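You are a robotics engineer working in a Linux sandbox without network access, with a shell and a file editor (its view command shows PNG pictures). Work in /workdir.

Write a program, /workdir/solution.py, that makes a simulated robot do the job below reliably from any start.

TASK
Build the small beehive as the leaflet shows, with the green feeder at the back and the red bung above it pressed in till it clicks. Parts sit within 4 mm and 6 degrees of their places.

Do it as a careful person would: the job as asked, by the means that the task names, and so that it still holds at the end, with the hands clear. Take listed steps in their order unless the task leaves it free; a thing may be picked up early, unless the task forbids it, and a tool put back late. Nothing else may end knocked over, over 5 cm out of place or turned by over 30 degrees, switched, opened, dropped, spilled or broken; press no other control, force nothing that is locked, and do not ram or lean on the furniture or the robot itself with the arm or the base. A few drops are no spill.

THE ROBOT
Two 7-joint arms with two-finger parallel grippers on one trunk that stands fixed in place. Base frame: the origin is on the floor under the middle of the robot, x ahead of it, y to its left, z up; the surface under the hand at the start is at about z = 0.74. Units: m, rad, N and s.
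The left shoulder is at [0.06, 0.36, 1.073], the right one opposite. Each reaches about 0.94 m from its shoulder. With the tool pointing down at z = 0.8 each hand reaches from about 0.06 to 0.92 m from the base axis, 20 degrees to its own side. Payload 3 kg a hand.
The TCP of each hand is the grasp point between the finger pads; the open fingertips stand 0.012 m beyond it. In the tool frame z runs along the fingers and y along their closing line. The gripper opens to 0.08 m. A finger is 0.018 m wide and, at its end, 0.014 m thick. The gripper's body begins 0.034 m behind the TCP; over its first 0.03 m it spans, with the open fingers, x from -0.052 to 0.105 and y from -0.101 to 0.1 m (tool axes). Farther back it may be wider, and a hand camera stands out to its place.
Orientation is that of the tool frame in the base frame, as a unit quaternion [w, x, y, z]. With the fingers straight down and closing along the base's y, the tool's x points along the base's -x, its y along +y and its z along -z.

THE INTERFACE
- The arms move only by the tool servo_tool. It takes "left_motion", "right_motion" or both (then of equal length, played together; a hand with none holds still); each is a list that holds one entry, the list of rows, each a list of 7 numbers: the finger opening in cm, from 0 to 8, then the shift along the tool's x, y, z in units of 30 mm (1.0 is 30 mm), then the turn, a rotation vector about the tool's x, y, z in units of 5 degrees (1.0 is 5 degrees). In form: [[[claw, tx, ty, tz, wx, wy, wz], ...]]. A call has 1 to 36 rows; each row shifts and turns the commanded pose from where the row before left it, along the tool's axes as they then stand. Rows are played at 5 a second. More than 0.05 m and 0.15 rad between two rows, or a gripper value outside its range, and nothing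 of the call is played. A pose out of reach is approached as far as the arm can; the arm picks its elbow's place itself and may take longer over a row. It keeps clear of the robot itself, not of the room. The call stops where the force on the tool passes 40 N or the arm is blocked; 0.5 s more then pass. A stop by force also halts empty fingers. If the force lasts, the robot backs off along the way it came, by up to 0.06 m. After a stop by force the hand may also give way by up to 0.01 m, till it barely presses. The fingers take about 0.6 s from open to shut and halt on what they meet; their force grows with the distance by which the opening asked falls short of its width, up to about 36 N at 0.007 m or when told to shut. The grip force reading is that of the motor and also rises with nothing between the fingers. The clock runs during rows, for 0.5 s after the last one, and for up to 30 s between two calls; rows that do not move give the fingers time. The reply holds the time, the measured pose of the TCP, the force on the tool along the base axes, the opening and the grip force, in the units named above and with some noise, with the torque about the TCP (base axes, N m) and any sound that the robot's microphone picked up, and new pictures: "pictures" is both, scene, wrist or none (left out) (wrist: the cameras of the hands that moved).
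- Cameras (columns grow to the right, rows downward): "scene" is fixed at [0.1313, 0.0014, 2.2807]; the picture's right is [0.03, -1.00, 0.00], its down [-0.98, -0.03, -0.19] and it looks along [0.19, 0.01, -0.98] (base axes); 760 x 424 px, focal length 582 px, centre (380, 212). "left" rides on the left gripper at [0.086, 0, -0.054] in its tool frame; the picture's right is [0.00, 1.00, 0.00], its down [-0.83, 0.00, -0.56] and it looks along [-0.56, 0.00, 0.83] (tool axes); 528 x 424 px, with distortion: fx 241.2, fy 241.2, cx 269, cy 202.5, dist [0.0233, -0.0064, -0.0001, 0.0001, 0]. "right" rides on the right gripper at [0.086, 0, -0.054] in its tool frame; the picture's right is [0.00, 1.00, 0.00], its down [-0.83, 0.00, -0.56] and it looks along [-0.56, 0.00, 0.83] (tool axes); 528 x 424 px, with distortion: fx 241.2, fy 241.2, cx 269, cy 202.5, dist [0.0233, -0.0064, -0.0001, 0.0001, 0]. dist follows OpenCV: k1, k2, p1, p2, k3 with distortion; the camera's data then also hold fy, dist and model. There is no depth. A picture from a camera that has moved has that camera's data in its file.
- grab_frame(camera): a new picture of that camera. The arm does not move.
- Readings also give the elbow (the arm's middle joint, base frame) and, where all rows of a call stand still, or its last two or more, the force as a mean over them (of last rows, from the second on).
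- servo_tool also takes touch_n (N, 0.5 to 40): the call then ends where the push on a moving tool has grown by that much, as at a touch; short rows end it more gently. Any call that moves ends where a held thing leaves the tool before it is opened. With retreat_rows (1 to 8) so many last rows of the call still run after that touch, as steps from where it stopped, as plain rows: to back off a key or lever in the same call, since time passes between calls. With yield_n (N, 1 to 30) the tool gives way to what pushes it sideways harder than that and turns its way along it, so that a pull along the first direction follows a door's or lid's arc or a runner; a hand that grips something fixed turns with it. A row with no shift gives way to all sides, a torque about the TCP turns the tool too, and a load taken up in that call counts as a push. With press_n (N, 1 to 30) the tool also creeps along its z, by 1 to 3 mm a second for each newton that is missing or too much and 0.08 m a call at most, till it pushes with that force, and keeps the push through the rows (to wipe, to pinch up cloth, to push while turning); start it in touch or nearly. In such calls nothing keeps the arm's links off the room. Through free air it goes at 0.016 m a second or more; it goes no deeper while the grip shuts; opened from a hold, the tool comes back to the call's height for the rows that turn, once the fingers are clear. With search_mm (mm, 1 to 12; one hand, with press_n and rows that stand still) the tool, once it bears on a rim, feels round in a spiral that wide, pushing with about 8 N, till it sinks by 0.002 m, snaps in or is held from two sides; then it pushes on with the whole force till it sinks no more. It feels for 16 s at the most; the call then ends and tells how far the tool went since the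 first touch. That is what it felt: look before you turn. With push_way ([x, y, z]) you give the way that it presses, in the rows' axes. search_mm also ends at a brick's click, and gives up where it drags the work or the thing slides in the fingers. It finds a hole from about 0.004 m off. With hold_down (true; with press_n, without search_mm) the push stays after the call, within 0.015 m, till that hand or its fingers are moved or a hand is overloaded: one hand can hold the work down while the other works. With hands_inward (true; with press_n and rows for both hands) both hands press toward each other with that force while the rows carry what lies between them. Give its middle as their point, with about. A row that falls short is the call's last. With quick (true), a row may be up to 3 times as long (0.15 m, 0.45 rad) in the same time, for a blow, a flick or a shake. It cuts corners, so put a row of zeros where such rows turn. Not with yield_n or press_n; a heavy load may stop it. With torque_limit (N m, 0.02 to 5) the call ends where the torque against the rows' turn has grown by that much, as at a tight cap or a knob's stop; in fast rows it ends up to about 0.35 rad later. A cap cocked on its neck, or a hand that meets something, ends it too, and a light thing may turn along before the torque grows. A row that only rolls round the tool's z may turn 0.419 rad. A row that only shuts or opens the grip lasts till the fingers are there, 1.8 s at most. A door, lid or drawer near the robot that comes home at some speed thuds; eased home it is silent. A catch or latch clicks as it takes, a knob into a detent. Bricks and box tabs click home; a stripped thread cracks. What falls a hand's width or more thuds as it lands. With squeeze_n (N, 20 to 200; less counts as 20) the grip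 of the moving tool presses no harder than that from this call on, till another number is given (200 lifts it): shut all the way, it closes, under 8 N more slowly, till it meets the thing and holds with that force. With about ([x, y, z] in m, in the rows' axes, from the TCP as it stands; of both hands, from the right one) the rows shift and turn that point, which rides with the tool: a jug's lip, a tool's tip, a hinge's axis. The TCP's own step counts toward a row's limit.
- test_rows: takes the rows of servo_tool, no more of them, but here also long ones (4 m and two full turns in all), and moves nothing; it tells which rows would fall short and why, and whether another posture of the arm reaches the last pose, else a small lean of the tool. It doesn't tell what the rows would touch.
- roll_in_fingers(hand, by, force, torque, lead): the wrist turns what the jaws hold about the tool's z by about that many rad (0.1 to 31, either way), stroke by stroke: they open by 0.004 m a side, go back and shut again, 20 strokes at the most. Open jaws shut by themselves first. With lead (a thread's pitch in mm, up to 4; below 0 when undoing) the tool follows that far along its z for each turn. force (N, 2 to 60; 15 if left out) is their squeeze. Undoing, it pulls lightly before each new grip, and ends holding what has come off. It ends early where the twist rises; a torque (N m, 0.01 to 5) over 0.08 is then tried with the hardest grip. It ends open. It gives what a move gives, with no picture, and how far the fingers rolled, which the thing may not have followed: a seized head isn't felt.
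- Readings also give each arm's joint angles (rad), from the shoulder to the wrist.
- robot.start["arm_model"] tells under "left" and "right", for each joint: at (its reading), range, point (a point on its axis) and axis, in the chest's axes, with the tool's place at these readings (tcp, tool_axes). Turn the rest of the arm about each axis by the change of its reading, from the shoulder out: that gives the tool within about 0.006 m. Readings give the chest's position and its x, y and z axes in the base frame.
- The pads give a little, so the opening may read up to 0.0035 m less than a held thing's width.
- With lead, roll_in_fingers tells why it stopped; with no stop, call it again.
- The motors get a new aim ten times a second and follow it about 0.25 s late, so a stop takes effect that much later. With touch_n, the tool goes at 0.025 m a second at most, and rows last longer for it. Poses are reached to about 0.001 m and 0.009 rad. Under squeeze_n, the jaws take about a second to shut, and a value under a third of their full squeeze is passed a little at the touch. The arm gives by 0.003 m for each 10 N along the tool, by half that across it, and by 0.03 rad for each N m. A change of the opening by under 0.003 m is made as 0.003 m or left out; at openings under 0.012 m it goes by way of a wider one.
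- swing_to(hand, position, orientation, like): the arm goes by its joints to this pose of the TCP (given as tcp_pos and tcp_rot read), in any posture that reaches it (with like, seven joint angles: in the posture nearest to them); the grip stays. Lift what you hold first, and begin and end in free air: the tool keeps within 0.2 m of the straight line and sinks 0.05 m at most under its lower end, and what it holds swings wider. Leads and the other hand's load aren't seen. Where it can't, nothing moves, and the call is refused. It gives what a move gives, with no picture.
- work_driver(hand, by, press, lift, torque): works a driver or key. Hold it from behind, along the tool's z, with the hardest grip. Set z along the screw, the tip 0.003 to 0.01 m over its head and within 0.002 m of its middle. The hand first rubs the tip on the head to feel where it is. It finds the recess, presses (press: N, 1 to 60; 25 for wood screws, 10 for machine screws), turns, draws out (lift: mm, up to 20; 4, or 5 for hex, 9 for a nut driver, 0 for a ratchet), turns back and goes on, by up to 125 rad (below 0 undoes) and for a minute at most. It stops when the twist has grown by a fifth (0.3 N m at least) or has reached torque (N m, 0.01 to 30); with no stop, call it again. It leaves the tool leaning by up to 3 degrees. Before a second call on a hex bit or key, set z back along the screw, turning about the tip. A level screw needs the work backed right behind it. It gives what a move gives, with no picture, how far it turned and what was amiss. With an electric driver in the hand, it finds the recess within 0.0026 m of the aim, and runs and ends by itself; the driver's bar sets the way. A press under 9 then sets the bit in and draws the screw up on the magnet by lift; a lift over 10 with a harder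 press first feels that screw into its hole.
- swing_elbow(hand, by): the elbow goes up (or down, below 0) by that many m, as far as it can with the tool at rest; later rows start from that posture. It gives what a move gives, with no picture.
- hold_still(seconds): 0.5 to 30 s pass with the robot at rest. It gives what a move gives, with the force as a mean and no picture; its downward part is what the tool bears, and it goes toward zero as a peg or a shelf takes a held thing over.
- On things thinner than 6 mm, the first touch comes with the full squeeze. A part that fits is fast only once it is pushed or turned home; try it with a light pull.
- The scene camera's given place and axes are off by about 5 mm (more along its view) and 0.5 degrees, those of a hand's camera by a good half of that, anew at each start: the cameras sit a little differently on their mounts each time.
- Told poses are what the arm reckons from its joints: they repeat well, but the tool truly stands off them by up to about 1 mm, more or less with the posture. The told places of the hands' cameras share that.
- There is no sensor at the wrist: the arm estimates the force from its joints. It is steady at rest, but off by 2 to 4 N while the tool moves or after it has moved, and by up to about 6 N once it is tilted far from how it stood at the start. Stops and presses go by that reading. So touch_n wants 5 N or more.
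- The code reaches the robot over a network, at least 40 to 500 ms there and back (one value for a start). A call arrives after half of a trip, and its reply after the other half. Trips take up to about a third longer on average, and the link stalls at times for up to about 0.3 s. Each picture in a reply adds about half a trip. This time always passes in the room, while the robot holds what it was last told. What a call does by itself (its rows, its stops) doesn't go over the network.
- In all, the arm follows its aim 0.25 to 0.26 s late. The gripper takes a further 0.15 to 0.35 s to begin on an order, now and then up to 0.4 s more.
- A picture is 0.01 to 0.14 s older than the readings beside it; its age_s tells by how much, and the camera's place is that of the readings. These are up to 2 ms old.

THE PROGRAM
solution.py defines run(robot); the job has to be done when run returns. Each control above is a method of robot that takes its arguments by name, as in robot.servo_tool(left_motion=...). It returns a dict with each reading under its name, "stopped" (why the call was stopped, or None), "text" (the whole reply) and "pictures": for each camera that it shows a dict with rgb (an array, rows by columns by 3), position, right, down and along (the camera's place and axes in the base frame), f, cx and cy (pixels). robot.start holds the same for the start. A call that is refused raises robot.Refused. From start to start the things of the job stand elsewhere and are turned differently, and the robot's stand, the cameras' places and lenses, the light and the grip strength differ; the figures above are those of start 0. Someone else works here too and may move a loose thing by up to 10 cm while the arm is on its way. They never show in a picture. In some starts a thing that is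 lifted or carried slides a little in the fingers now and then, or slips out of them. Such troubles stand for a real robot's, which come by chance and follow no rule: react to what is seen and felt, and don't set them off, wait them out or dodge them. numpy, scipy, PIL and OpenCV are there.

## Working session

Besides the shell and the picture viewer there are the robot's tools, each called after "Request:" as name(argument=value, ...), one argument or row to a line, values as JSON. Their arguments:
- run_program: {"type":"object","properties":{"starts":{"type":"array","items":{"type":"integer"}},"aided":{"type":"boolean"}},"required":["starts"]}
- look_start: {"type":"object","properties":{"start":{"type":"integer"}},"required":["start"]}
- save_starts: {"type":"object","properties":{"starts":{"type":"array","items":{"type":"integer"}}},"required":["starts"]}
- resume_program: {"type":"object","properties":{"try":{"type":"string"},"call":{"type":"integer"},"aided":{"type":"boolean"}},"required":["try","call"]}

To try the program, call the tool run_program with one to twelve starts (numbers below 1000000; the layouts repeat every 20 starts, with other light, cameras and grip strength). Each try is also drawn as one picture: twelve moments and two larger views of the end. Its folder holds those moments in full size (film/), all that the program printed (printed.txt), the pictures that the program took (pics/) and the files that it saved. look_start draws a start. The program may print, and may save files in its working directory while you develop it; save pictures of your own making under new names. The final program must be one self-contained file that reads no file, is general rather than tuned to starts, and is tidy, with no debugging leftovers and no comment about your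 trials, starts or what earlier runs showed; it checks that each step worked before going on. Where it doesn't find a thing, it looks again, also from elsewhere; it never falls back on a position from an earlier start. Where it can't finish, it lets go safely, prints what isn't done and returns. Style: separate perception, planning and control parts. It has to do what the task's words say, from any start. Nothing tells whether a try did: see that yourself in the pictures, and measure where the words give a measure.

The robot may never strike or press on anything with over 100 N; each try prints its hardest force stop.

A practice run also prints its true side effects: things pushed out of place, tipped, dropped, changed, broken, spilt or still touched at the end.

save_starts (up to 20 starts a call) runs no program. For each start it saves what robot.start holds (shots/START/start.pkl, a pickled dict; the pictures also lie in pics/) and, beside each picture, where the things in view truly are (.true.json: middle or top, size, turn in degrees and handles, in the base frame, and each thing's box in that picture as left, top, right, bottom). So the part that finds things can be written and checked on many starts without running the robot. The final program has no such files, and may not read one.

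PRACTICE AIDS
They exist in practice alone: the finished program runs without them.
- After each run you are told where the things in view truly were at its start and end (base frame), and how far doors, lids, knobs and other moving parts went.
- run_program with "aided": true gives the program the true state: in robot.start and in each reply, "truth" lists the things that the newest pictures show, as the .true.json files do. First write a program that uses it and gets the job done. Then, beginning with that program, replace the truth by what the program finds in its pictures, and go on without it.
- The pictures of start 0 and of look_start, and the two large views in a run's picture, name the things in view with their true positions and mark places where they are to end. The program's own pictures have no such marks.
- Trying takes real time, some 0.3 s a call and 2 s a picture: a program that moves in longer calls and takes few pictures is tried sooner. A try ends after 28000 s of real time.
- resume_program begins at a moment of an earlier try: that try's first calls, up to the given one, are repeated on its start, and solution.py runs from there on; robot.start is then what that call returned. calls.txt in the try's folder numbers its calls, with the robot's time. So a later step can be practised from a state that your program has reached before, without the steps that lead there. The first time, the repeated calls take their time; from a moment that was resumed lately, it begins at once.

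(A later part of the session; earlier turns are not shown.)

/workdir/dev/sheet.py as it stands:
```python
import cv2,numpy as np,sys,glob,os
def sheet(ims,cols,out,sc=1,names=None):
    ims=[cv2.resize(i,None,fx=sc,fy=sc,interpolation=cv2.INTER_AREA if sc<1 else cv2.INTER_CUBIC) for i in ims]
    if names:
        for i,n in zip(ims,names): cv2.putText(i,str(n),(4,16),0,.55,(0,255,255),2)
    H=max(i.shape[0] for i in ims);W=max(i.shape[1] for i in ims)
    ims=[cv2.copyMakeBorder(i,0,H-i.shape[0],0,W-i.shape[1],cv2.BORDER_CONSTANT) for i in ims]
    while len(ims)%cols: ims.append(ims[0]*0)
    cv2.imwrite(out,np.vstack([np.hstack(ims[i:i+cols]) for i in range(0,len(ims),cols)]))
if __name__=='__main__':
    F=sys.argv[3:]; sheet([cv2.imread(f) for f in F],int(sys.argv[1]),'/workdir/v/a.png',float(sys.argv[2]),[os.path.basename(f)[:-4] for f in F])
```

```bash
    def look_over_table(self, arm, variant=0):
        """Pictures of the arm's half of the table; each variant takes them from other places."""
        sign, views = arm.reach.sign, []
        for each in (self.other(arm), arm):
            self.park(each)
        for (x, y), distance, heading, pitch in self.SURVEY:
            self.travel(arm, viewpoint((x, sign * y, self.world.table + 30), distance + 20 * variant,
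                                       sign * (heading - 25 * variant), pitch))
            views.append(self.snap(arm))
        self.park(arm)
        return views

    def look_round(self, arm, place):
        """Pictures of a place from three sides."""
        target, views = np.r_[place[:2], self.world.table + 50], []
        self.park(self.other(arm))
        arm.opening = 80
        outward = bearing(target - arm.reach.shoulder) - 45 * arm.reach.sign
        for by in (-110, 0, 110):
            self.travel(arm, self.planner.viewpoint(arm.side, target, 340, -5, outward + by))
            views.append(self.snap(arm))
        return views

    def survey(self):
        """Finds all things on the table, looking again from elsewhere if some are missing."""
        for variant in range(3):
            views = []
            for arm in self.arms.values():
                own = self.look_over_table(arm, variant)
                arm.camera.balance(own)
                views += own
            unseen = self.world.discover(self.groups, views)
            needed = [t.name for t in unseen if isinstance(t, Part) or t is self.floor]
            if not needed:
                self.world.things = [thing for thing in self.world.things if thing not in unseen]
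                return
        raise Trouble("could not find: " + ", ".join(needed))

    def find(self, thing):
        """Looks afresh for a thing and its neighbours: where it was last, then everywhere."""
        free = [arm for arm in self.arms.values() if not arm.held]
        nearest = min(free, key=lambda arm: norm(arm.reach.shoulder - thing.middle))
        views = self.look_round(nearest, thing.middle)
        if not self.recognise(thing, views, 230):
            views += [view for arm in free for view in self.look_over_table(arm)]
            if not self.recognise(thing, views, 2000):
                raise Trouble(f"the {thing.name} is nowhere to be seen")

    def recognise(self, thing, views, radius):
        """Corrects the places of the thing and of its neighbours; True if it is seen."""
        world = self.world
        carried = [arm.held for arm in self.arms.values()]
        for root in world.things:
            if (not root.carrier and root is not thing and root not in carried
                    and norm(root.middle - thing.middle) < 250):
                world.locate(root, views, None) or world.locate(root, views, 130)
        if thing is self.floor or thing is self.stand:
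            return world.locate(thing, views, radius)
        seats = [thing.pose, thing.home, *(pose for pose, _ in thing.rests)]
        seats = [seat for seat in seats if norm((seat - thing.pose)[:2, 3]) < 100]
        if not world.locate_fallen(thing, views, radius, seats):
            return False
        thing.carrier = next((carrier for pose, carrier in [(thing.home, self.floor), *thing.rests]
                              if norm((pose - thing.pose)[:3, 3]) < 30), None)
        return True

    def gauge_hive(self, arm, tool):
        """Measures the hive with the empty hand, from above that pose of the tool."""
        arm.opening = 80
        for _ in range(3):
            before = self.floor.pose
            self.go(arm, raised(tool, 90))
            if self.world.measure_hive(self.floor, [self.snap(arm)]) >= World.FOUND:
                return
            self.find(self.floor)
            tool = self.floor.pose @ inv(before) @ tool
        raise Trouble("the hive could not be measured")

    # ---- Taking and leaving a part ----

    def approach(self, part, choose):
        """Hovers over the part till a close look agrees with the plan that `choose` makes."""
        for _ in range(5):
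            grasp = choose()
            arm, planned = self.arms[grasp.side], part.pose
            arm.opening = 80
            if arm.wound_up:
                self.park(arm)
            self.go(arm, raised(part.pose @ grasp.grip.pose, 125))
            if not self.world.locate(part, [self.snap(arm)], 130):
                raise Trouble(f"the {part.name} is not where it was")
            if norm(offset(planned, part.pose)) < 5:
                return arm, grasp.grip
        raise Trouble(f"the {part.name} was never twice in the same place")

    def seize(self, arm, part, grip, opening):
        """Closes the hovering hand on the part, and checks the grip by feel and by sight."""
        tool = part.pose @ grip.pose
        part.failed_grips.append((arm.side, grip))
        arm.set_fingers(opening)
        if arm.feel(tool @ shift(z=-22)) or arm.feel(tool):
            problem = "the hand met something on its way"
        else:
            arm.set_fingers(0)
            centred = inv(grip.pose)
            centred[[0, 2], 3] = (inv(arm.pose) @ part.pose)[[0, 2], 3]
            part.pose = arm.pose @ centred
            if abs(arm.width - grip.width) > 2.5:
                problem = f"the fingers closed to {arm.width:.0f} mm"
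            elif self.world.measure_grip(part, arm.pose, [self.snap(arm)]) < 0.4:
                problem = "it is not seen in the fingers as it should be"
            else:
                part.pose = arm.pose @ centred
                part.failed_grips.pop()
                return arm.hold(part, grip)
        part.pose = tool @ inv(grip.pose)
        arm.set_fingers(opening)
        arm.move(arm.aim @ shift(z=-40), stride=8)
        raise Trouble(f"could not take the {part.name}: {problem}")

    def let_go(self, arm):
        """Opens the hand and draws it back along the fingers."""
        arm.held = None
        arm.set_fingers(arm.grip.opening)
        arm.move(arm.aim @ shift(z=-40), stride=8)

    def choose_grasp(self, part):
        """Plans how to take the part, first sliding things apart if there is no room."""
        for _ in range(3):
            if grasp := self.planner.grasp(part):
                return grasp
            self.slide(lambda: self.planner.room_for(part))
        raise Trouble(f"there is no way to take the {part.name}")

    def take(self, part):
        """Lifts the part; returns the arm that holds it by a grip fit for seating it."""
        if part.handling.hides:
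            grasp = self.choose_grasp(part)
            placing = self.planner.placing(grasp.side, part, grasp.grip)
            self.gauge_hive(self.arms[grasp.side], part.home @ placing.symmetry @ grasp.grip.pose)
        arm, grip = self.approach(part, lambda: self.choose_grasp(part))
        rest = part.pose, part.carrier
        self.seize(arm, part, grip, grip.opening)
        if part.carrier is not self.floor:
            part.rests.append(rest)
        part.carrier = None
        if arm.feel(raised(arm.aim, 25), force=20):
            raise Trouble(f"the {part.name} caught on something")
        return arm if self.planner.placing(arm.side, part, grip) else self.hand_over(arm, part, grip)

    def hand_over(self, giver, part, grip):
        """Passes a part that lay on its side to the other hand, which takes it by its top."""
        taker, plan = self.other(giver), self.planner.handover(giver.side, part, grip)
        if not plan:
            raise Trouble(f"the {part.name} cannot be passed from hand to hand")
        self.park(taker)
        self.travel(giver, plan.pose @ giver.grip.pose)
        taker.opening = 80
        taker.move(part.pose @ plan.grasp.grip.pose @ shift(z=-110))
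        if self.world.measure_grip(part, giver.pose, [self.snap(giver), self.snap(taker)]) < 0.4:
            raise Trouble(f"the {part.name} is not seen in the fingers")
        giver.hold(part, giver.grip)
        self.seize(taker, part, plan.grasp.grip, plan.grasp.grip.width + Planner.HANDOVER_OPENING)
        self.let_go(giver)
        giver.move(giver.aim @ shift(z=-70))
        self.park(giver)
        return taker

    def free_hands(self):
        """Sets a held part down: on its seat if it is over that, else where it has lain before."""
        for arm in self.arms.values():
            if part := arm.held:
                goal = raised(arm.aim, self.world.table - part.heights.min())
                if part.handling is CAGE or not part.is_over_home(6, 150):
                    rests = [pose @ arm.grip.pose for pose, _ in part.rests]
                    rests = [tool for tool in rests
                             if lean_cost(tool) + arm.reach.column_strain(tool, 130) < np.inf]
                    if rests:
                        goal = rests[0]
                        self.go(arm, raised(goal, part.handling.entry + 16))
                else:
                    goal = raised(arm.aim, (part.home - part.pose)[2, 3])
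                arm.feel(raised(goal, -1), force=7)
                self.let_go(arm)

    # ---- Making room ----

    def slide(self, plan):
        """Slides a thing over the table as `plan` says."""
        def choose():
            nonlocal slide
            if not (slide := plan()):
                raise Trouble("there is no room to move things apart")
            return slide.grasp

        slide = None
        choose()
        part = slide.part
        arm, grip = self.approach(part, choose)
        start, step = part.pose, offset(slide.way[0], slide.way[-1]) * 8 / 7
        self.seize(arm, part, grip, grip.opening)
        arm.held = None
        try:
            arm.feel(start @ motion(step) @ arm.grip.pose, force=20)
        finally:
            self.world.shove(part, arm.pose @ inv(arm.grip.pose))
            if part is self.stand:
                self.stand_shift += part.pose[:3, 3] - start[:3, 3]
            self.let_go(arm)

    def put_back(self, stand):
        """Undoes the slides of the frame stand, as far as there is room."""
        if norm(self.stand_shift) > 15:
            self.slide(lambda: next(self.planner.slides(
                stand, [shift(*-share * self.stand_shift) @ stand.pose
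                        for share in (1.0, 0.85, 0.7, 0.5)]), None))

    # ---- Seating a part ----

    def check_hive(self, arm, part, view):
        """Corrects the hive's place while the arm holds the part over it; False if it had moved."""
        if part.handling.hides:
            if not self.world.has_moved(self.floor, self.side_view(self.other(arm))):
                return True
        elif self.world.measure_hive(self.floor, [view]) >= World.FOUND:
            return True
        self.find(self.floor)
        return False

    def line_up(self, arm, part, height):
        """Holds the part that far above its seat and measures both; returns how to seat it."""
        for _ in range(5):
            placing = self.planner.placing(arm.side, part, arm.grip)
            if not placing:
                raise Trouble(f"the {part.name} cannot be seated as it is held")
            goal = raised(part.home @ placing.symmetry, height)
            if norm(goal[:2, 3] - part.pose[:2, 3]) > 15:
                self.go(arm, goal @ arm.grip.pose)
            else:
                arm.feel(goal @ arm.grip.pose)
            view = self.snap(arm)
            if self.world.measure_grip(part, arm.pose, [view]) < 0.4:
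                raise Trouble(f"the {part.name} is not seen in the fingers")
            arm.hold(part, arm.grip)
            if not self.check_hive(arm, part, view):
                height = part.handling.entry + 16
            elif norm(offset(raised(part.home @ placing.symmetry, height), part.pose)) < 10:
                return self.planner.placing(arm.side, part, arm.grip) or placing
        raise Trouble(f"the {part.name} could not be lined up with its seat")

    def seat(self, arm, part):
        """Lowers the held part into its seat, again and a little aside if it hangs up."""
        handling, height = part.handling, part.handling.entry + 16
        for aside in ((0, 0), (0, 0), (1, 0), (-1, 0), (0, 1), (0, -1)):
            placing = self.line_up(arm, part, height)
            tool = part.home @ shift(*aside) @ placing.symmetry @ arm.grip.pose
            if not arm.feel(raised(tool, handling.snug + 4), force=7):
                arm.feel(raised(tool, placing.short or -1.0), force=7)
            allowed = placing.short + (9 if handling is BUNG else 4.5)
            height = arm.pose[2, 3] - tool[2, 3]
            NOTE("  lowered", part.name, offset(tool, arm.pose), placing.short)
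            if height < allowed:
                self.world.measure_grip(part, arm.pose, [self.snap(arm)])
                if part.is_over_home(4, allowed + 1):
                    return
                arm.hold(part, arm.grip)
            height = max(height, handling.snug) + 14
            arm.feel(raised(arm.aim, height - arm.pose[2, 3] + tool[2, 3]), force=20)
        raise Trouble(f"the {part.name} would not go into its seat")

    def inspect(self, arm, part, pose):
        """Looks from above and from the side how a part lies that should be at this pose."""
        arm.opening = 80
        self.go(arm, raised(arm.aim, 80))
        views = [self.snap(arm), self.side_view(self.other(arm))]
        part.pose, part.carrier = pose, self.floor
        self.world.measure_hive(self.floor, views)
        if self.world.measure_landed(part, views, [part.pose]) < 0.4:
            raise Trouble(f"the {part.name} is not seen in its place")

    def press(self, part):
        """Presses the part home with the closed fingertips."""
        side, tool = self.planner.pressing(part)
        arm = self.arms[side]
        arm.opening = 0
        self.go(arm, raised(tool, 25))
        clicked = arm.feel(raised(tool, -3), force=6) and arm.press_till_click()
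        arm.move(raised(tool, 40), stride=5)
        self.inspect(arm, part, part.home)
        if not clicked and not part.is_over_home(2, 2):
            raise Trouble(f"the {part.name} did not click")

    def install(self, part):
        """Brings the part from wherever it is into its place."""
        pressed = part.handling is BUNG
        leeway = (5, 11) if pressed else (3.5, 4)
        if not part.is_over_home(*leeway):
            arm = self.take(part)
            self.seat(arm, part)
            self.let_go(arm)
            self.inspect(arm, part, raised(part.home, 5 if pressed else 0))
        if pressed and part.is_over_home(*leeway):
            self.press(part)
        if not part.is_over_home(3.5, 4):
            raise Trouble(f"the {part.name} does not sit in its place")
        part.seated, part.carrier = True, self.floor

    def withdraw(self):
        """Lets go of anything still held and takes both hands clear."""
        for _ in range(3):
            with suppress(Trouble):
                self.free_hands()
                for arm in self.arms.values():
                    self.park(arm)
                return


def run(robot):
    builder = Builder(robot)
    try:
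        builder.build()
        print("The hive is built.")
    except Trouble as trouble:
        left = [part.name for part in builder.parts if not part.seated]
        print(f"Stopped: {trouble}. Not done: {', '.join(left) or 'putting the frame stand back'}.")
    finally:
        builder.withdraw()
E
python - <<'E'
p='/workdir/dev/harness.py'; s=open(p).read()
s=s.replace("if n=='servo_tool' and (r['stopped'] or 'heard' in r['text']):","if n=='servo_tool' and (r['stopped'] and 'as much as was asked' not in r['stopped'] or 'heard' in r['text']):")
a=s.index('def a_loc'); b=s.index("wrapm(World,'discover'")
s=s[:a]+'''def a_loc(w,r,t,thing,views,radius,**k):
    if len(views)>6: return
    NOTE('locate',thing.name,r,w.support(w.group(thing),views),thing.middle,round(bearing(thing.pose[:2,0]),1),'%.1fs'%t); dump('loc',w,views,i=w.things.index(thing))
wrapm(World,'locate',a_loc)
def wrapd(cls,name,tag,what):
    f=getattr(cls,name)
    def g(w,part,*a,**k):
        t=time.process_time(); before=[x.pose for x in w.things]; p0=part.pose; views=a[1] if tag=='held' else a[0]; r=f(w,part,*a,**k)
        NOTE(tag,part.name,r,*what(w,part,p0,*a),'%.1fs'%(time.process_time()-t)); dump(tag,w,views,i=w.things.index(part),before=before,tool=a[0] if tag=='held' else None,args=a[1:] if tag=='fallen' else None); return r
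    setattr(cls,name,g)
wrapd(World,'measure_grip','held',lambda w,p,p0,tool,v:[offset(np.eye(4),inv(tool)@p.pose@inv(p0)@tool)])
wrapd(World,'measure_hive','hive',lambda w,p,p0,v:[offset(p0,p.pose),w.group(p)[-1].name,w.group(p)[-1].middle])
def _miss(p):
    return min((offset(p.home@s,p.pose) for s in p.shape.symmetries()),key=lambda o:abs(o[5]))
wrapd(World,'measure_landed','landed',lambda w,p,p0,*a:[_miss(p)])
wrapd(World,'locate_fallen','fallen',lambda w,p,p0,*a:[p.middle,round(slant(p.pose))])
'''+s[b:]
s=s.replace("r.grip[:3,3],round(180-slant(r.grip))","r.grip.pose[:3,3],round(180-slant(r.grip.pose))").replace("r.grasp.grip[:3,3],round(180-slant(r.grasp.grip))","r.grasp.grip.pose[:3,3],round(180-slant(r.grasp.grip.pose))")
open(p,'w').write(s)
E
cp dev/sol_harness.py solution.py; cat dev/t_plan.py
```

```text
from load import *
from layouts import things
MAP={'floor':'hive floor','body':'hive body','roof':'hive roof','bung':'feed bung'}
def setup(i):
    st=pickle.load(open(f'/workdir/shots/{i}/start.pkl','rb')); R={s:Reach(s,st) for s in('left','right')}
    T={x['name']:x for x in things(i)}; groups,parts=kit(740); w=World()
    for g in groups:
        if g[0].name=='queen cage' and 'queen cage' not in T: T['queen cage']=dict(centre=[.5,-.45],yaw=0)
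        x=T[MAP.get(g[0].name,g[0].name)]; M=shift(*1000*np.array(x['centre'][:2]))@turn(z=x['yaw'])@shift(*-g[0].shape.middle[:2])
        for t in g: t.pose=M@t.pose
        w.things+=g
    return R,w,parts,groups[0][0]
if __name__=='__main__':
  for i in map(int,sys.argv[1:]) if sys.argv[1:] else range(20):
    R,w,parts,floor=setup(i); out=[]; t0=time.time(); P=Planner(R,w); cb=w.things[-1].middle
    w.table_outline=np.array([(cb[0]-160,cb[1]-130),(cb[0]+550,cb[1]-130),(cb[0]+550,cb[1]+950),(cb[0]-160,cb[1]+950)],np.float32)
    for p in parts:
        g=P.grasp(p)
        if not g:
            sl=P.room_for(p); out.append('[%s]'%(sl and '%s %s'%(sl.part.name[-5:],offset(sl.part.pose,sl.way[-1])[[0,1,5]].round())))
            if sl: w.shove(sl.part,sl.way[-1]); g=P.grasp(p)
        out.append('NONE' if not g else '%s%.1f'%(g.side[0],g.cost)+('p%d'%round(180-slant(g.grip)) if slant(g.grip)<179 else '')+('(%d,%d)'%tuple(g.grip[:2,3]) if norm(g.grip[:2,3])>1 else ''))
        p.pose=p.home; p.carrier=floor
    print(i,' '.join(out),'%.1fs'%(time.time()-t0))
```

```bash
cd /workdir; wc -l dev/src/*.py; cat dev/sol_harness.py; cat dev/harness.py; cat dev/load.py; cat dev/t_plan.py
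```

```text
  214 dev/src/a_geometry.py
  121 dev/src/b_shapes.py
  657 dev/src/c_perception.py
  355 dev/src/d_planning.py
  127 dev/src/e_control.py
  421 dev/src/f_job.py
 1895 total
exec(compile(open('/workdir/dev/harness.py').read(),'/workdir/dev/harness.py','exec'))
"""dev wrapper: logs calls, truth and perception results to log.txt; pickles perception inputs"""
import sys,pickle,glob,time,copy,traceback,os
for _f in sorted(glob.glob('/workdir/dev/src/*.py')): exec(compile(open(_f).read(),_f,'exec'))
np.set_printoptions(precision=1,suppress=True,linewidth=200)
LOG=None; N=[0,0.0]; TR={}; B=[None]
def NOTE(*a): print('%3d %4.0f'%tuple(N),*[round(x,2) if isinstance(x,float) else x for x in a],file=LOG,flush=True)
_print=print
def print(*a,**k):
    _print(*a,**k)
    if 'file' not in k: NOTE('PRINT',*a)
class Proxy:
    def __init__(s,r): s.r=r; s.start=r.start; s.Refused=r.Refused; s.hist=[]
    def __getattr__(s,n):
        def f(**k):
            r=getattr(s.r,n)(**k); N[0]+=1; N[1]=r.get('time',N[1])
            if n=='servo_tool' and (r['stopped'] and 'as much as was asked' not in r['stopped'] or 'heard' in r['text']):
                h='left' if 'left_motion' in k else 'right'
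                NOTE('  stop',h,str(r['stopped']).split(';')[0][:150].replace('the force on the tool changed by as much as was asked','TOUCH'),r[h+'_tcp_pos'],r[h+'_contact_force'],re.findall('heard: .*',r['text']))
            if 'out of reach' in r.get('text',''): NOTE('  short',r['text'][:400])
            if n=='swing_to': NOTE('  swing',r[k['hand']+'_joint angles'],r['stopped'])
            s.hist.append((N[0],n,{a:b for a,b in r.items() if a not in('pictures','text')},[(a.side,a.held.name) for a in B[0].arms.values() if a.held] if B[0] else []))
            return r
        return f
def wrapm(cls,name,after):
    f=getattr(cls,name)
    def g(self,*a,**k):
        t=time.process_time(); r=f(self,*a,**k); after(self,r,time.process_time()-t,*a,**k); return r
    setattr(cls,name,g)
def dump(tag,w,views,**k):
    V=[dict(raw=np.clip(v.raw,0,255).round().astype(np.uint8),pose=v.pose,told=v.told,lens=v.lens,white=v.camera.white,hands=[(h.shape.solids[-1].corners[:,1].min()*2+5,h.pose) for h in v.hands]) for v in views]
    os.makedirs('d',exist_ok=True)
    pickle.dump(dict(views=V,things=[(t.name,t.pose,t.carrier and t.carrier.name) for t in w.things],**k),open('d/%03d_%s.pkl'%(N[0],tag),'wb'))
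def a_loc(w,r,t,thing,views,radius,**k):
    if len(views)>6: return
    NOTE('locate',thing.name,r,w.support(w.group(thing),views),thing.middle,round(bearing(thing.pose[:2,0]),1),'%.1fs'%t); dump('loc',w,views,i=w.things.index(thing))
wrapm(World,'locate',a_loc)
def wrapd(cls,name,tag,what):
    f=getattr(cls,name)
    def g(w,part,*a,**k):
        t=time.process_time(); before=[x.pose for x in w.things]; p0=part.pose; views=a[1] if tag=='held' else a[0]; r=f(w,part,*a,**k)
        NOTE(tag,part.name,r,*what(w,part,p0,*a),'%.1fs'%(time.process_time()-t)); dump(tag,w,views,i=w.things.index(part),before=before,tool=a[0] if tag=='held' else None,args=a[1:] if tag=='fallen' else None); return r
    setattr(cls,name,g)
wrapd(World,'measure_grip','held',lambda w,p,p0,tool,v:[offset(np.eye(4),inv(tool)@p.pose@inv(p0)@tool)])
wrapd(World,'measure_hive','hive',lambda w,p,p0,v:[offset(p0,p.pose),w.group(p)[-1].name,w.group(p)[-1].middle])
def _miss(p):
    return min((offset(p.home@s,p.pose) for s in p.shape.symmetries()),key=lambda o:abs(o[5]))
wrapd(World,'measure_landed','landed',lambda w,p,p0,*a:[_miss(p)])
wrapd(World,'locate_fallen','fallen',lambda w,p,p0,*a:[p.middle,round(slant(p.pose))])
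wrapm(World,'discover',lambda w,r,t,g,v:NOTE('discover',[x.name for x in r],w.table,[offset(np.eye(4),a.camera.mount) for a in B[0].arms.values()],'%.0fs'%t,'table',w.table_outline.reshape(-1,2).min(0),w.table_outline.reshape(-1,2).max(0)))
wrapm(Planner,'grasp',lambda p,r,t,part:NOTE('plan',part.name,r and (r.side,round(float(r.cost),1),r.grip.pose[:3,3],round(180-slant(r.grip.pose))),'%.1fs'%t))
wrapm(Planner,'room_for',lambda p,r,t,part:NOTE('room',part.name,r and (r.part.name,r.grasp.side,r.grasp.grip.pose[:3,3],round(180-slant(r.grasp.grip.pose)),offset(r.part.pose,r.way[-1])),'%.1fs'%t))
_init=Builder.__init__
def init(s,r): _init(s,r); B[0]=s
Builder.__init__=init
_run=run
def run(robot):
    global LOG
    LOG=open('log.txt','w'); p=Proxy(robot); t=time.time()
    try: _run(p)
    except BaseException: NOTE(traceback.format_exc()); raise
    finally: NOTE('END real %.0f'%(time.time()-t)); pickle.dump(p.hist,open('hist.pkl','wb'))
import sys,pickle,glob,time,os
sys.path.insert(0,'/workdir/dev')
_files=sorted(glob.glob('/workdir/dev/src/*.py'))
for _f in _files: exec(compile(open(_f).read(),_f,'exec'))
from sheet import sheet
np.set_printoptions(precision=2,suppress=True,linewidth=170)
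def overlay(view,things,scene,sc=2):
    im=np.clip(255*(np.clip(view.raw[...,::-1]/view.camera.white.max()*.8,0,1))**0.8,0,255).astype(np.uint8); im=cv2.resize(im,None,fx=sc,fy=sc,interpolation=cv2.INTER_CUBIC)
    for t in things:
        l=outline(view,t,scene)
        if not len(l.points): continue
        px,d=view.project(apply(t.pose,l.points)); m=norm(find_edges(l,3)-px,axis=1); ok=m<l.zoom
        for p,o in zip(px,ok): cv2.circle(im,tuple(((p+.5)*sc-.5).round().astype(int)),1+(sc>2),(0,255,0) if o else (255,0,255),-1)
    return im
from load import *
from layouts import things
MAP={'floor':'hive floor','body':'hive body','roof':'hive roof','bung':'feed bung'}
def setup(i):
    st=pickle.load(open(f'/workdir/shots/{i}/start.pkl','rb')); R={s:Reach(s,st) for s in('left','right')}
    T={x['name']:x for x in things(i)}; groups,parts=kit(740); w=World()
    for g in groups:
        if g[0].name=='queen cage' and 'queen cage' not in T: T['queen cage']=dict(centre=[.5,-.45],yaw=0)
        x=T[MAP.get(g[0].name,g[0].name)]; M=shift(*1000*np.array(x['centre'][:2]))@turn(z=x['yaw'])@shift(*-g[0].shape.middle[:2])
        for t in g: t.pose=M@t.pose
        w.things+=g
    return R,w,parts,groups[0][0]
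if __name__=='__main__':
  for i in map(int,sys.argv[1:]) if sys.argv[1:] else range(20):
    R,w,parts,floor=setup(i); out=[]; t0=time.time(); P=Planner(R,w); cb=w.things[-1].middle
    w.table_outline=np.array([(cb[0]-160,cb[1]-130),(cb[0]+550,cb[1]-130),(cb[0]+550,cb[1]+950),(cb[0]-160,cb[1]+950)],np.float32)
    for p in parts:
        g=P.grasp(p)
        if not g:
            sl=P.room_for(p); out.append('[%s]'%(sl and '%s %s'%(sl.part.name[-5:],offset(sl.part.pose,sl.way[-1])[[0,1,5]].round())))
            if sl: w.shove(sl.part,sl.way[-1]); g=P.grasp(p)
        out.append('NONE' if not g else '%s%.1f'%(g.side[0],g.cost)+('p%d'%round(180-slant(g.grip)) if slant(g.grip)<179 else '')+('(%d,%d)'%tuple(g.grip[:2,3]) if norm(g.grip[:2,3])>1 else ''))
        p.pose=p.home; p.carrier=floor
    print(i,' '.join(out),'%.1fs'%(time.time()-t0))
```

```bash
cd /workdir; cat dev/src/a_geometry.py dev/src/b_shapes.py
```

```text
"""Builds the small beehive of the leaflet with two arms and their hand cameras.

Lengths are in mm and angles in degrees. A pose is a 4 x 4 matrix, in the base frame unless
its name says otherwise. The file runs from the bottom layer up: geometry, the shapes of the
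parts, perception, planning, control, and last the job itself.
"""
import re
from collections import namedtuple
from contextlib import suppress
from functools import cached_property, lru_cache
from itertools import islice, product

import cv2
import numpy as np
from numpy.linalg import inv, norm
from scipy.ndimage import gaussian_filter
from scipy.spatial.transform import Rotation


# ==========================================================================================
# Geometry
# ==========================================================================================

def shift(x=0.0, y=0.0, z=0.0):
    pose = np.eye(4)
    pose[:3, 3] = x, y, z
    return pose


def turn(x=0.0, y=0.0, z=0.0):
    """The pose that turns by this rotation vector."""
    pose = np.eye(4)
    pose[:3, :3] = cv2.Rodrigues(np.radians([x, y, z]))[0]
    return pose


def motion(six):
    """The pose with this shift and rotation vector."""
    return shift(*six[:3]) @ turn(*six[3:])


def offset(first, second):
    """Shift and rotation vector from one pose to another, in the axes of the first."""
    step = inv(first) @ second
    return np.r_[step[:3, 3], Rotation.from_matrix(step[:3, :3]).as_rotvec(degrees=True)]


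def apply(pose, points):
    return points @ pose[:3, :3].T + pose[:3, 3]


def raised(pose, height):
    return shift(z=height) @ pose


def wrap(angle):
    return (angle + 180.0) % 360.0 - 180.0


def bearing(vector):
    return np.degrees(np.arctan2(vector[1], vector[0]))


def slant(pose):
    """The angle between the pose's z axis and straight up."""
    return np.degrees(np.arccos(np.clip(pose[2, 2], -1.0, 1.0)))


class Solid:
    """A convex body of one material between two polygons with equally many corners."""

    def __init__(self, first, second, material):
        self.material = material
        self.corners = np.vstack([first, second]).astype(float)
        count = len(first)
        ring = np.arange(count)
        following = np.roll(ring, -1)
        faces = [ring, ring + count, *np.c_[ring, following, following + count, ring + count]]
        self.faces = [self.corners[face] for face in faces]
        self.planes = np.array([self._plane(face) for face in self.faces])
        ends = np.r_[ring, ring + count, ring], np.r_[following, following + count, ring + count]
        self.edges = np.stack([self.corners[ends[0]], self.corners[ends[1]]], axis=1)

    def _plane(self, polygon):
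        middle = polygon.mean(axis=0)
        normal = np.cross(polygon - middle, np.roll(polygon, -1, axis=0) - middle).sum(axis=0)
        normal *= np.sign(normal @ (middle - self.corners.mean(axis=0))) / norm(normal)
        return np.r_[normal, normal @ middle]

    def contains(self, points):
        return np.all(points @ self.planes[:, :3].T < self.planes[:, 3], axis=1)

    def meet(self, origin, rays):
        """How far along each ray it enters the solid (inf if never), and through which face."""
        rate = self.planes[:, :3] @ rays.T
        rate[rate == 0] = 1e-12
        reach = (self.planes[:, 3] - self.planes[:, :3] @ origin)[:, None] / rate
        entries = np.where(rate < 0, reach, -np.inf)
        entry, leave = entries.max(axis=0), np.where(rate > 0, reach, np.inf).min(axis=0)
        return np.where((0 < entry) & (entry < leave), entry, np.inf), entries.argmax(axis=0)


def prism(polygon, axis, low, high, material):
    """A polygon drawn out along one axis (0, 1 or 2)."""
    return Solid(*(np.insert(np.array(polygon, float), axis, at, axis=1) for at in (low, high)),
                 material)


def box(x0, x1, y0, y1, z0, z1, material):
    return prism([(x0, y0), (x1, y0), (x1, y1), (x0, y1)], 2, z0, z1, material)


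def cone(lower_radius, upper_radius, z0, z1, material, x=0.0, y=0.0):
    angles = np.linspace(0, 2 * np.pi, 28, endpoint=False)
    rims = ([(x + radius * np.cos(a), y + radius * np.sin(a), z) for a in angles]
            for radius, z in ((lower_radius, z0), (upper_radius, z1)))
    return Solid(*rims, material)


class Shape:
    """A rigid thing as convex solids. Turned by `period` about its z, it is the same again."""

    def __init__(self, solids, period=180):
        self.solids, self.period = solids, period
        self.corners = np.vstack([solid.corners for solid in solids])
        self.low, self.high = self.corners.min(axis=0), self.corners.max(axis=0)
        self.middle = (self.low + self.high) / 2
        self.radius = norm(self.corners - self.middle, axis=1).max()

    @cached_property
    def edge_points(self):
        """Points about 1.5 mm apart on all edges, and the direction of the edge at each."""
        points, ways = [], []
        for start, end in np.vstack([solid.edges for solid in self.solids]):
            length = norm(end - start)
            count = max(1, int(length / 1.5))
            points.append(start + np.outer((np.arange(count) + 0.5) / count, end - start))
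            ways.append(np.tile((end - start) / length, (count, 1)))
        return np.vstack(points), np.vstack(ways)

    @cached_property
    def skin(self):
        """Points strewn evenly over the outer faces, with their normals and materials."""
        chance, share = np.random.default_rng(0), min(6, self.radius / 10) ** 2
        found = []
        for solid in self.solids:
            for face, plane in zip(solid.faces, solid.planes):
                for second, third in zip(face[1:], face[2:]):
                    area = norm(np.cross(second - face[0], third - face[0])) / 2
                    mixes = chance.dirichlet((1, 1, 1), int(area / share + chance.random()))
                    found += [(point, plane[:3], solid.material)
                              for point in mixes @ [face[0], second, third]]
        points, normals, materials = map(np.array, zip(*found))
        covered = np.any([solid.contains(points + normals / 100) for solid in self.solids], axis=0)
        order = chance.permutation(np.flatnonzero(~covered))
        return points[order], normals[order], materials[order]

    @cached_property
    def cloud(self):
        """Points on the edges and faces, for keeping the hand clear of them."""
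        points, normals, _ = self.skin
        return np.vstack([self.edge_points[0][::2], points[normals[:, 2] > -0.5]])

    def symmetries(self):
        return [turn(z=angle) for angle in range(0, 360, self.period or 15)]


class Thing:
    """A shape, where it is believed to be, and the thing that it sits in (if any)."""

    def __init__(self, name, shape, pose=None, carrier=None):
        self.name, self.shape, self.pose, self.carrier = name, shape, pose, carrier

    @property
    def middle(self):
        return apply(self.pose, self.shape.middle)

    @property
    def heights(self):
        return apply(self.pose, self.shape.corners)[:, 2]


def cast(things, origin, rays):
    """Depth, material and upward part of the surface normal where rays first meet a thing."""
    depth, upward = np.full(len(rays), np.inf), np.ones(len(rays))
    material = np.full(len(rays), "table", dtype=object)
    units = rays / norm(rays, axis=1, keepdims=True)
    for thing in things:
        near = np.flatnonzero(
            norm(np.cross(units, thing.middle - origin), axis=1) < thing.shape.radius)
        if not near.size:
            continue
        own_origin, own_rays = apply(inv(thing.pose), origin), rays[near] @ thing.pose[:3, :3]
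        for solid in thing.shape.solids:
            distance, face = solid.meet(own_origin, own_rays)
            first = distance < depth[near] - 1e-6
            hit = near[first]
            depth[hit], material[hit] = distance[first], solid.material
            upward[hit] = solid.planes[face[first], :3] @ thing.pose[2, :3]
    return depth, material, upward


def from_above(things, xs, ys):
    """Height (-inf where there is nothing) and material of the things at these places."""
    far = 1e6
    rays = np.c_[xs - xs.mean(), ys - ys.mean(), np.full(len(xs), -far)] / far
    depth, material, _ = cast(things, np.array([xs.mean(), ys.mean(), far]), rays)
    return far - depth, material


def distance_to_segment(point, start, end):
    """As seen from above."""
    way, to_point = (end - start)[:2], (point - start)[:2]
    return norm(to_point - way * np.clip(to_point @ way / max(way @ way, 1e-9), 0, 1))


# ==========================================================================================
# The parts and the hand. Each part stands on z = 0 of its own frame; +y is the hive's back.
# ==========================================================================================

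SIDES = (-1, 1)
SLOT_PITCH = 34.0


def floor_shape():
    solids = [box(-80, 80, -144.6, 109.7, 14, 28, "brown"),
              box(-57.5, 57.5, 87, 101, 28, 44, "brown")]
    for s in SIDES:
        solids += [box(s * 50, s * 76, -143.6, 108.7, 0, 14, "brown"),
                   box(s * 57.5, s * 71.5, -85.8, 101, 28, 44, "brown"),
                   box(s * 65.5, s * 71.5, -101, -85.8, 28, 42.3, "brown")]
    for s, e in product(SIDES, SIDES):
        guide = np.array([(0, 28), (7.7, 28), (7.7, 55), (3, 55), (0, 52)])
        solids += [prism((guide + (72.5, 0)) * (s, 1), 1, e * 75.2, e * 110, "brown"),
                   prism((guide + (102, 0)) * (e, 1), 0, s * 52, s * 72.7, "brown")]
    return Shape(solids, period=360)


def entrance_shape():
    return Shape([box(-64.5, 64.5, -7, 7, 8.3, 15.4, "red"),
                  *(box(s * 14.3, s * 64.5, -7, 7, 0, 8.3, "red") for s in SIDES)])


def rack_solids(bottom, top):
    """Two notched walls on which five frames hang."""
    solids = []
    for s in SIDES:
        solids.append(box(s * 57.5, s * 65.5, -87, 87, 0, bottom, "pine"))
        for middle in np.arange(-2.5, 3) * SLOT_PITCH:
            tooth = np.array([(-9, bottom), (-9, top - 2), (-7, top),
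                              (7, top), (9, top - 2), (9, bottom)]) + (middle, 0)
            solids.append(prism(tooth, 0, s * 57.5, s * 65.5, "pine"))
    return solids


def body_shape():
    solids = rack_solids(93.3, 105.3)
    wall = np.array([(0, 0), (6, 0), (6, 113.3), (1.4, 113.3), (0, 111.8)])
    for s in SIDES:
        solids += [prism((wall + (65.5, 0)) * (s, 1), 1, -101, 101, "blue"),
                   prism((wall + (95, 0)) * (s, 1), 0, -71.5, 71.5, "blue"),
                   box(-65.5, 65.5, s * 87, s * 95, 0, 105.3, "pine")]
    return Shape(solids)


def stand_shape():
    solids = [box(-71.5, 71.5, -87, 87, 0, 5, "pine")]
    for s in SIDES:
        solids += [box(s * 57.4, s * 65.5, -87, 87, 5, 86, "pine"),
                   box(s * 65.5, s * 71.5, -87, 87, 5, 98, "pine")]
        for middle in np.arange(-2.5, 3) * SLOT_PITCH:
            y0, y1 = np.clip([middle - 8.6, middle + 8.6], -87, 87)
            solids.append(box(s * 57.4, s * 65.5, y0, y1, 86, 98, "pine"))
    return Shape(solids)


def comb_shape():
    return Shape([box(-64.5, 64.5, -7.5, 7.5, 76, 86, "pine"),
                  box(-46.5, 46.5, -6, 6, 0, 6, "pine"),
                  box(-46.5, 46.5, -3, 3, 6, 76, "wax"),
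                  *(box(s * 46.5, s * 52.5, -6, 6, 0, 76, "pine") for s in SIDES)])


def feeder_shape():
    return Shape([box(-64.5, 64.5, -7.5, 7.5, 76, 86, "green"),
                  box(-52.5, 52.5, -7.5, 7.5, 0, 76, "green"),
                  box(-49.3, 49.3, -4.4, 4.4, 84, 86.02, "trough")])


FEED_HOLE, CAGE_HOLE = (30.0, 68.2), (-36.0, -17.1)


def board_shape():
    return Shape([box(-64.7, 64.7, -94.3, 94.3, 0, 5.6, "pine"),
                  box(-6.6, 6.6, -24.6, 24.6, 5.6, 22.4, "brown"),
                  cone(10.7, 10.7, 4, 5.62, "hole", *FEED_HOLE),
                  cone(8.1, 8.1, 4, 5.62, "hole", *CAGE_HOLE)], period=360)


def cage_shape():
    return Shape([cone(6.6, 6.6, 0, 40.5, "yellow"), cone(11.8, 11.8, 40.5, 54, "yellow"),
                  cone(11.8, 10.6, 54, 55.3, "yellow")], period=0)


def bung_shape():
    return Shape([cone(9.8, 9.8, 0, 6, "cork"), cone(14, 14, 6, 18.4, "crimson"),
                  cone(14, 12, 18.4, 20.2, "crimson")], period=0)


def roof_shape():
    return Shape([box(-7.7, 7.7, -115.5, 115.5, 62, 81.8, "slate"),
                  prism([(-80, 0), (80, 0), (80, 36), (0, 61.6), (-80, 36)], 1, -110, 110, "white"),
                  *(prism([(0, 67.6), (s * 87, 39.5), (s * 87, 33.8), (0, 61.9)],
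                          1, -116.3, 116.3, "slate") for s in SIDES)])


def block_shape():
    return Shape([box(-25, 25, -25, 25, 0, 30, "pine"), cone(8, 8, 28, 30.02, "dark")], period=90)


def hand_boxes(opening):
    """Fingers, casing, camera and wrist as rows (x0, x1, y0, y1, z0, z1) in the tool frame."""
    boxes = [(-25, 25, -101, 101, -100, -34), (-52, -20, -17, 17, -100, -38),
             (20, 108, -16, 16, -100, -50), (-50, 50, -50, 50, -300, -100)]
    for s, (thickness, tip) in product(SIDES, ((14.5, 12), (18.5, -3), (22.5, -9), (27, -15))):
        faces = sorted([s * opening / 2, s * (opening / 2 + thickness)])
        boxes.append((-9, 9, *faces, -34, tip))
    return np.array(boxes, float)


@lru_cache(maxsize=None)
def hand_shape(opening):
    """The hand with a margin round it, for leaving out what it hides in a picture."""
    grown = hand_boxes(opening) + np.tile([-2.5, 2.5], 3)
    return Shape([box(*limits, "robot") for limits in grown])
```

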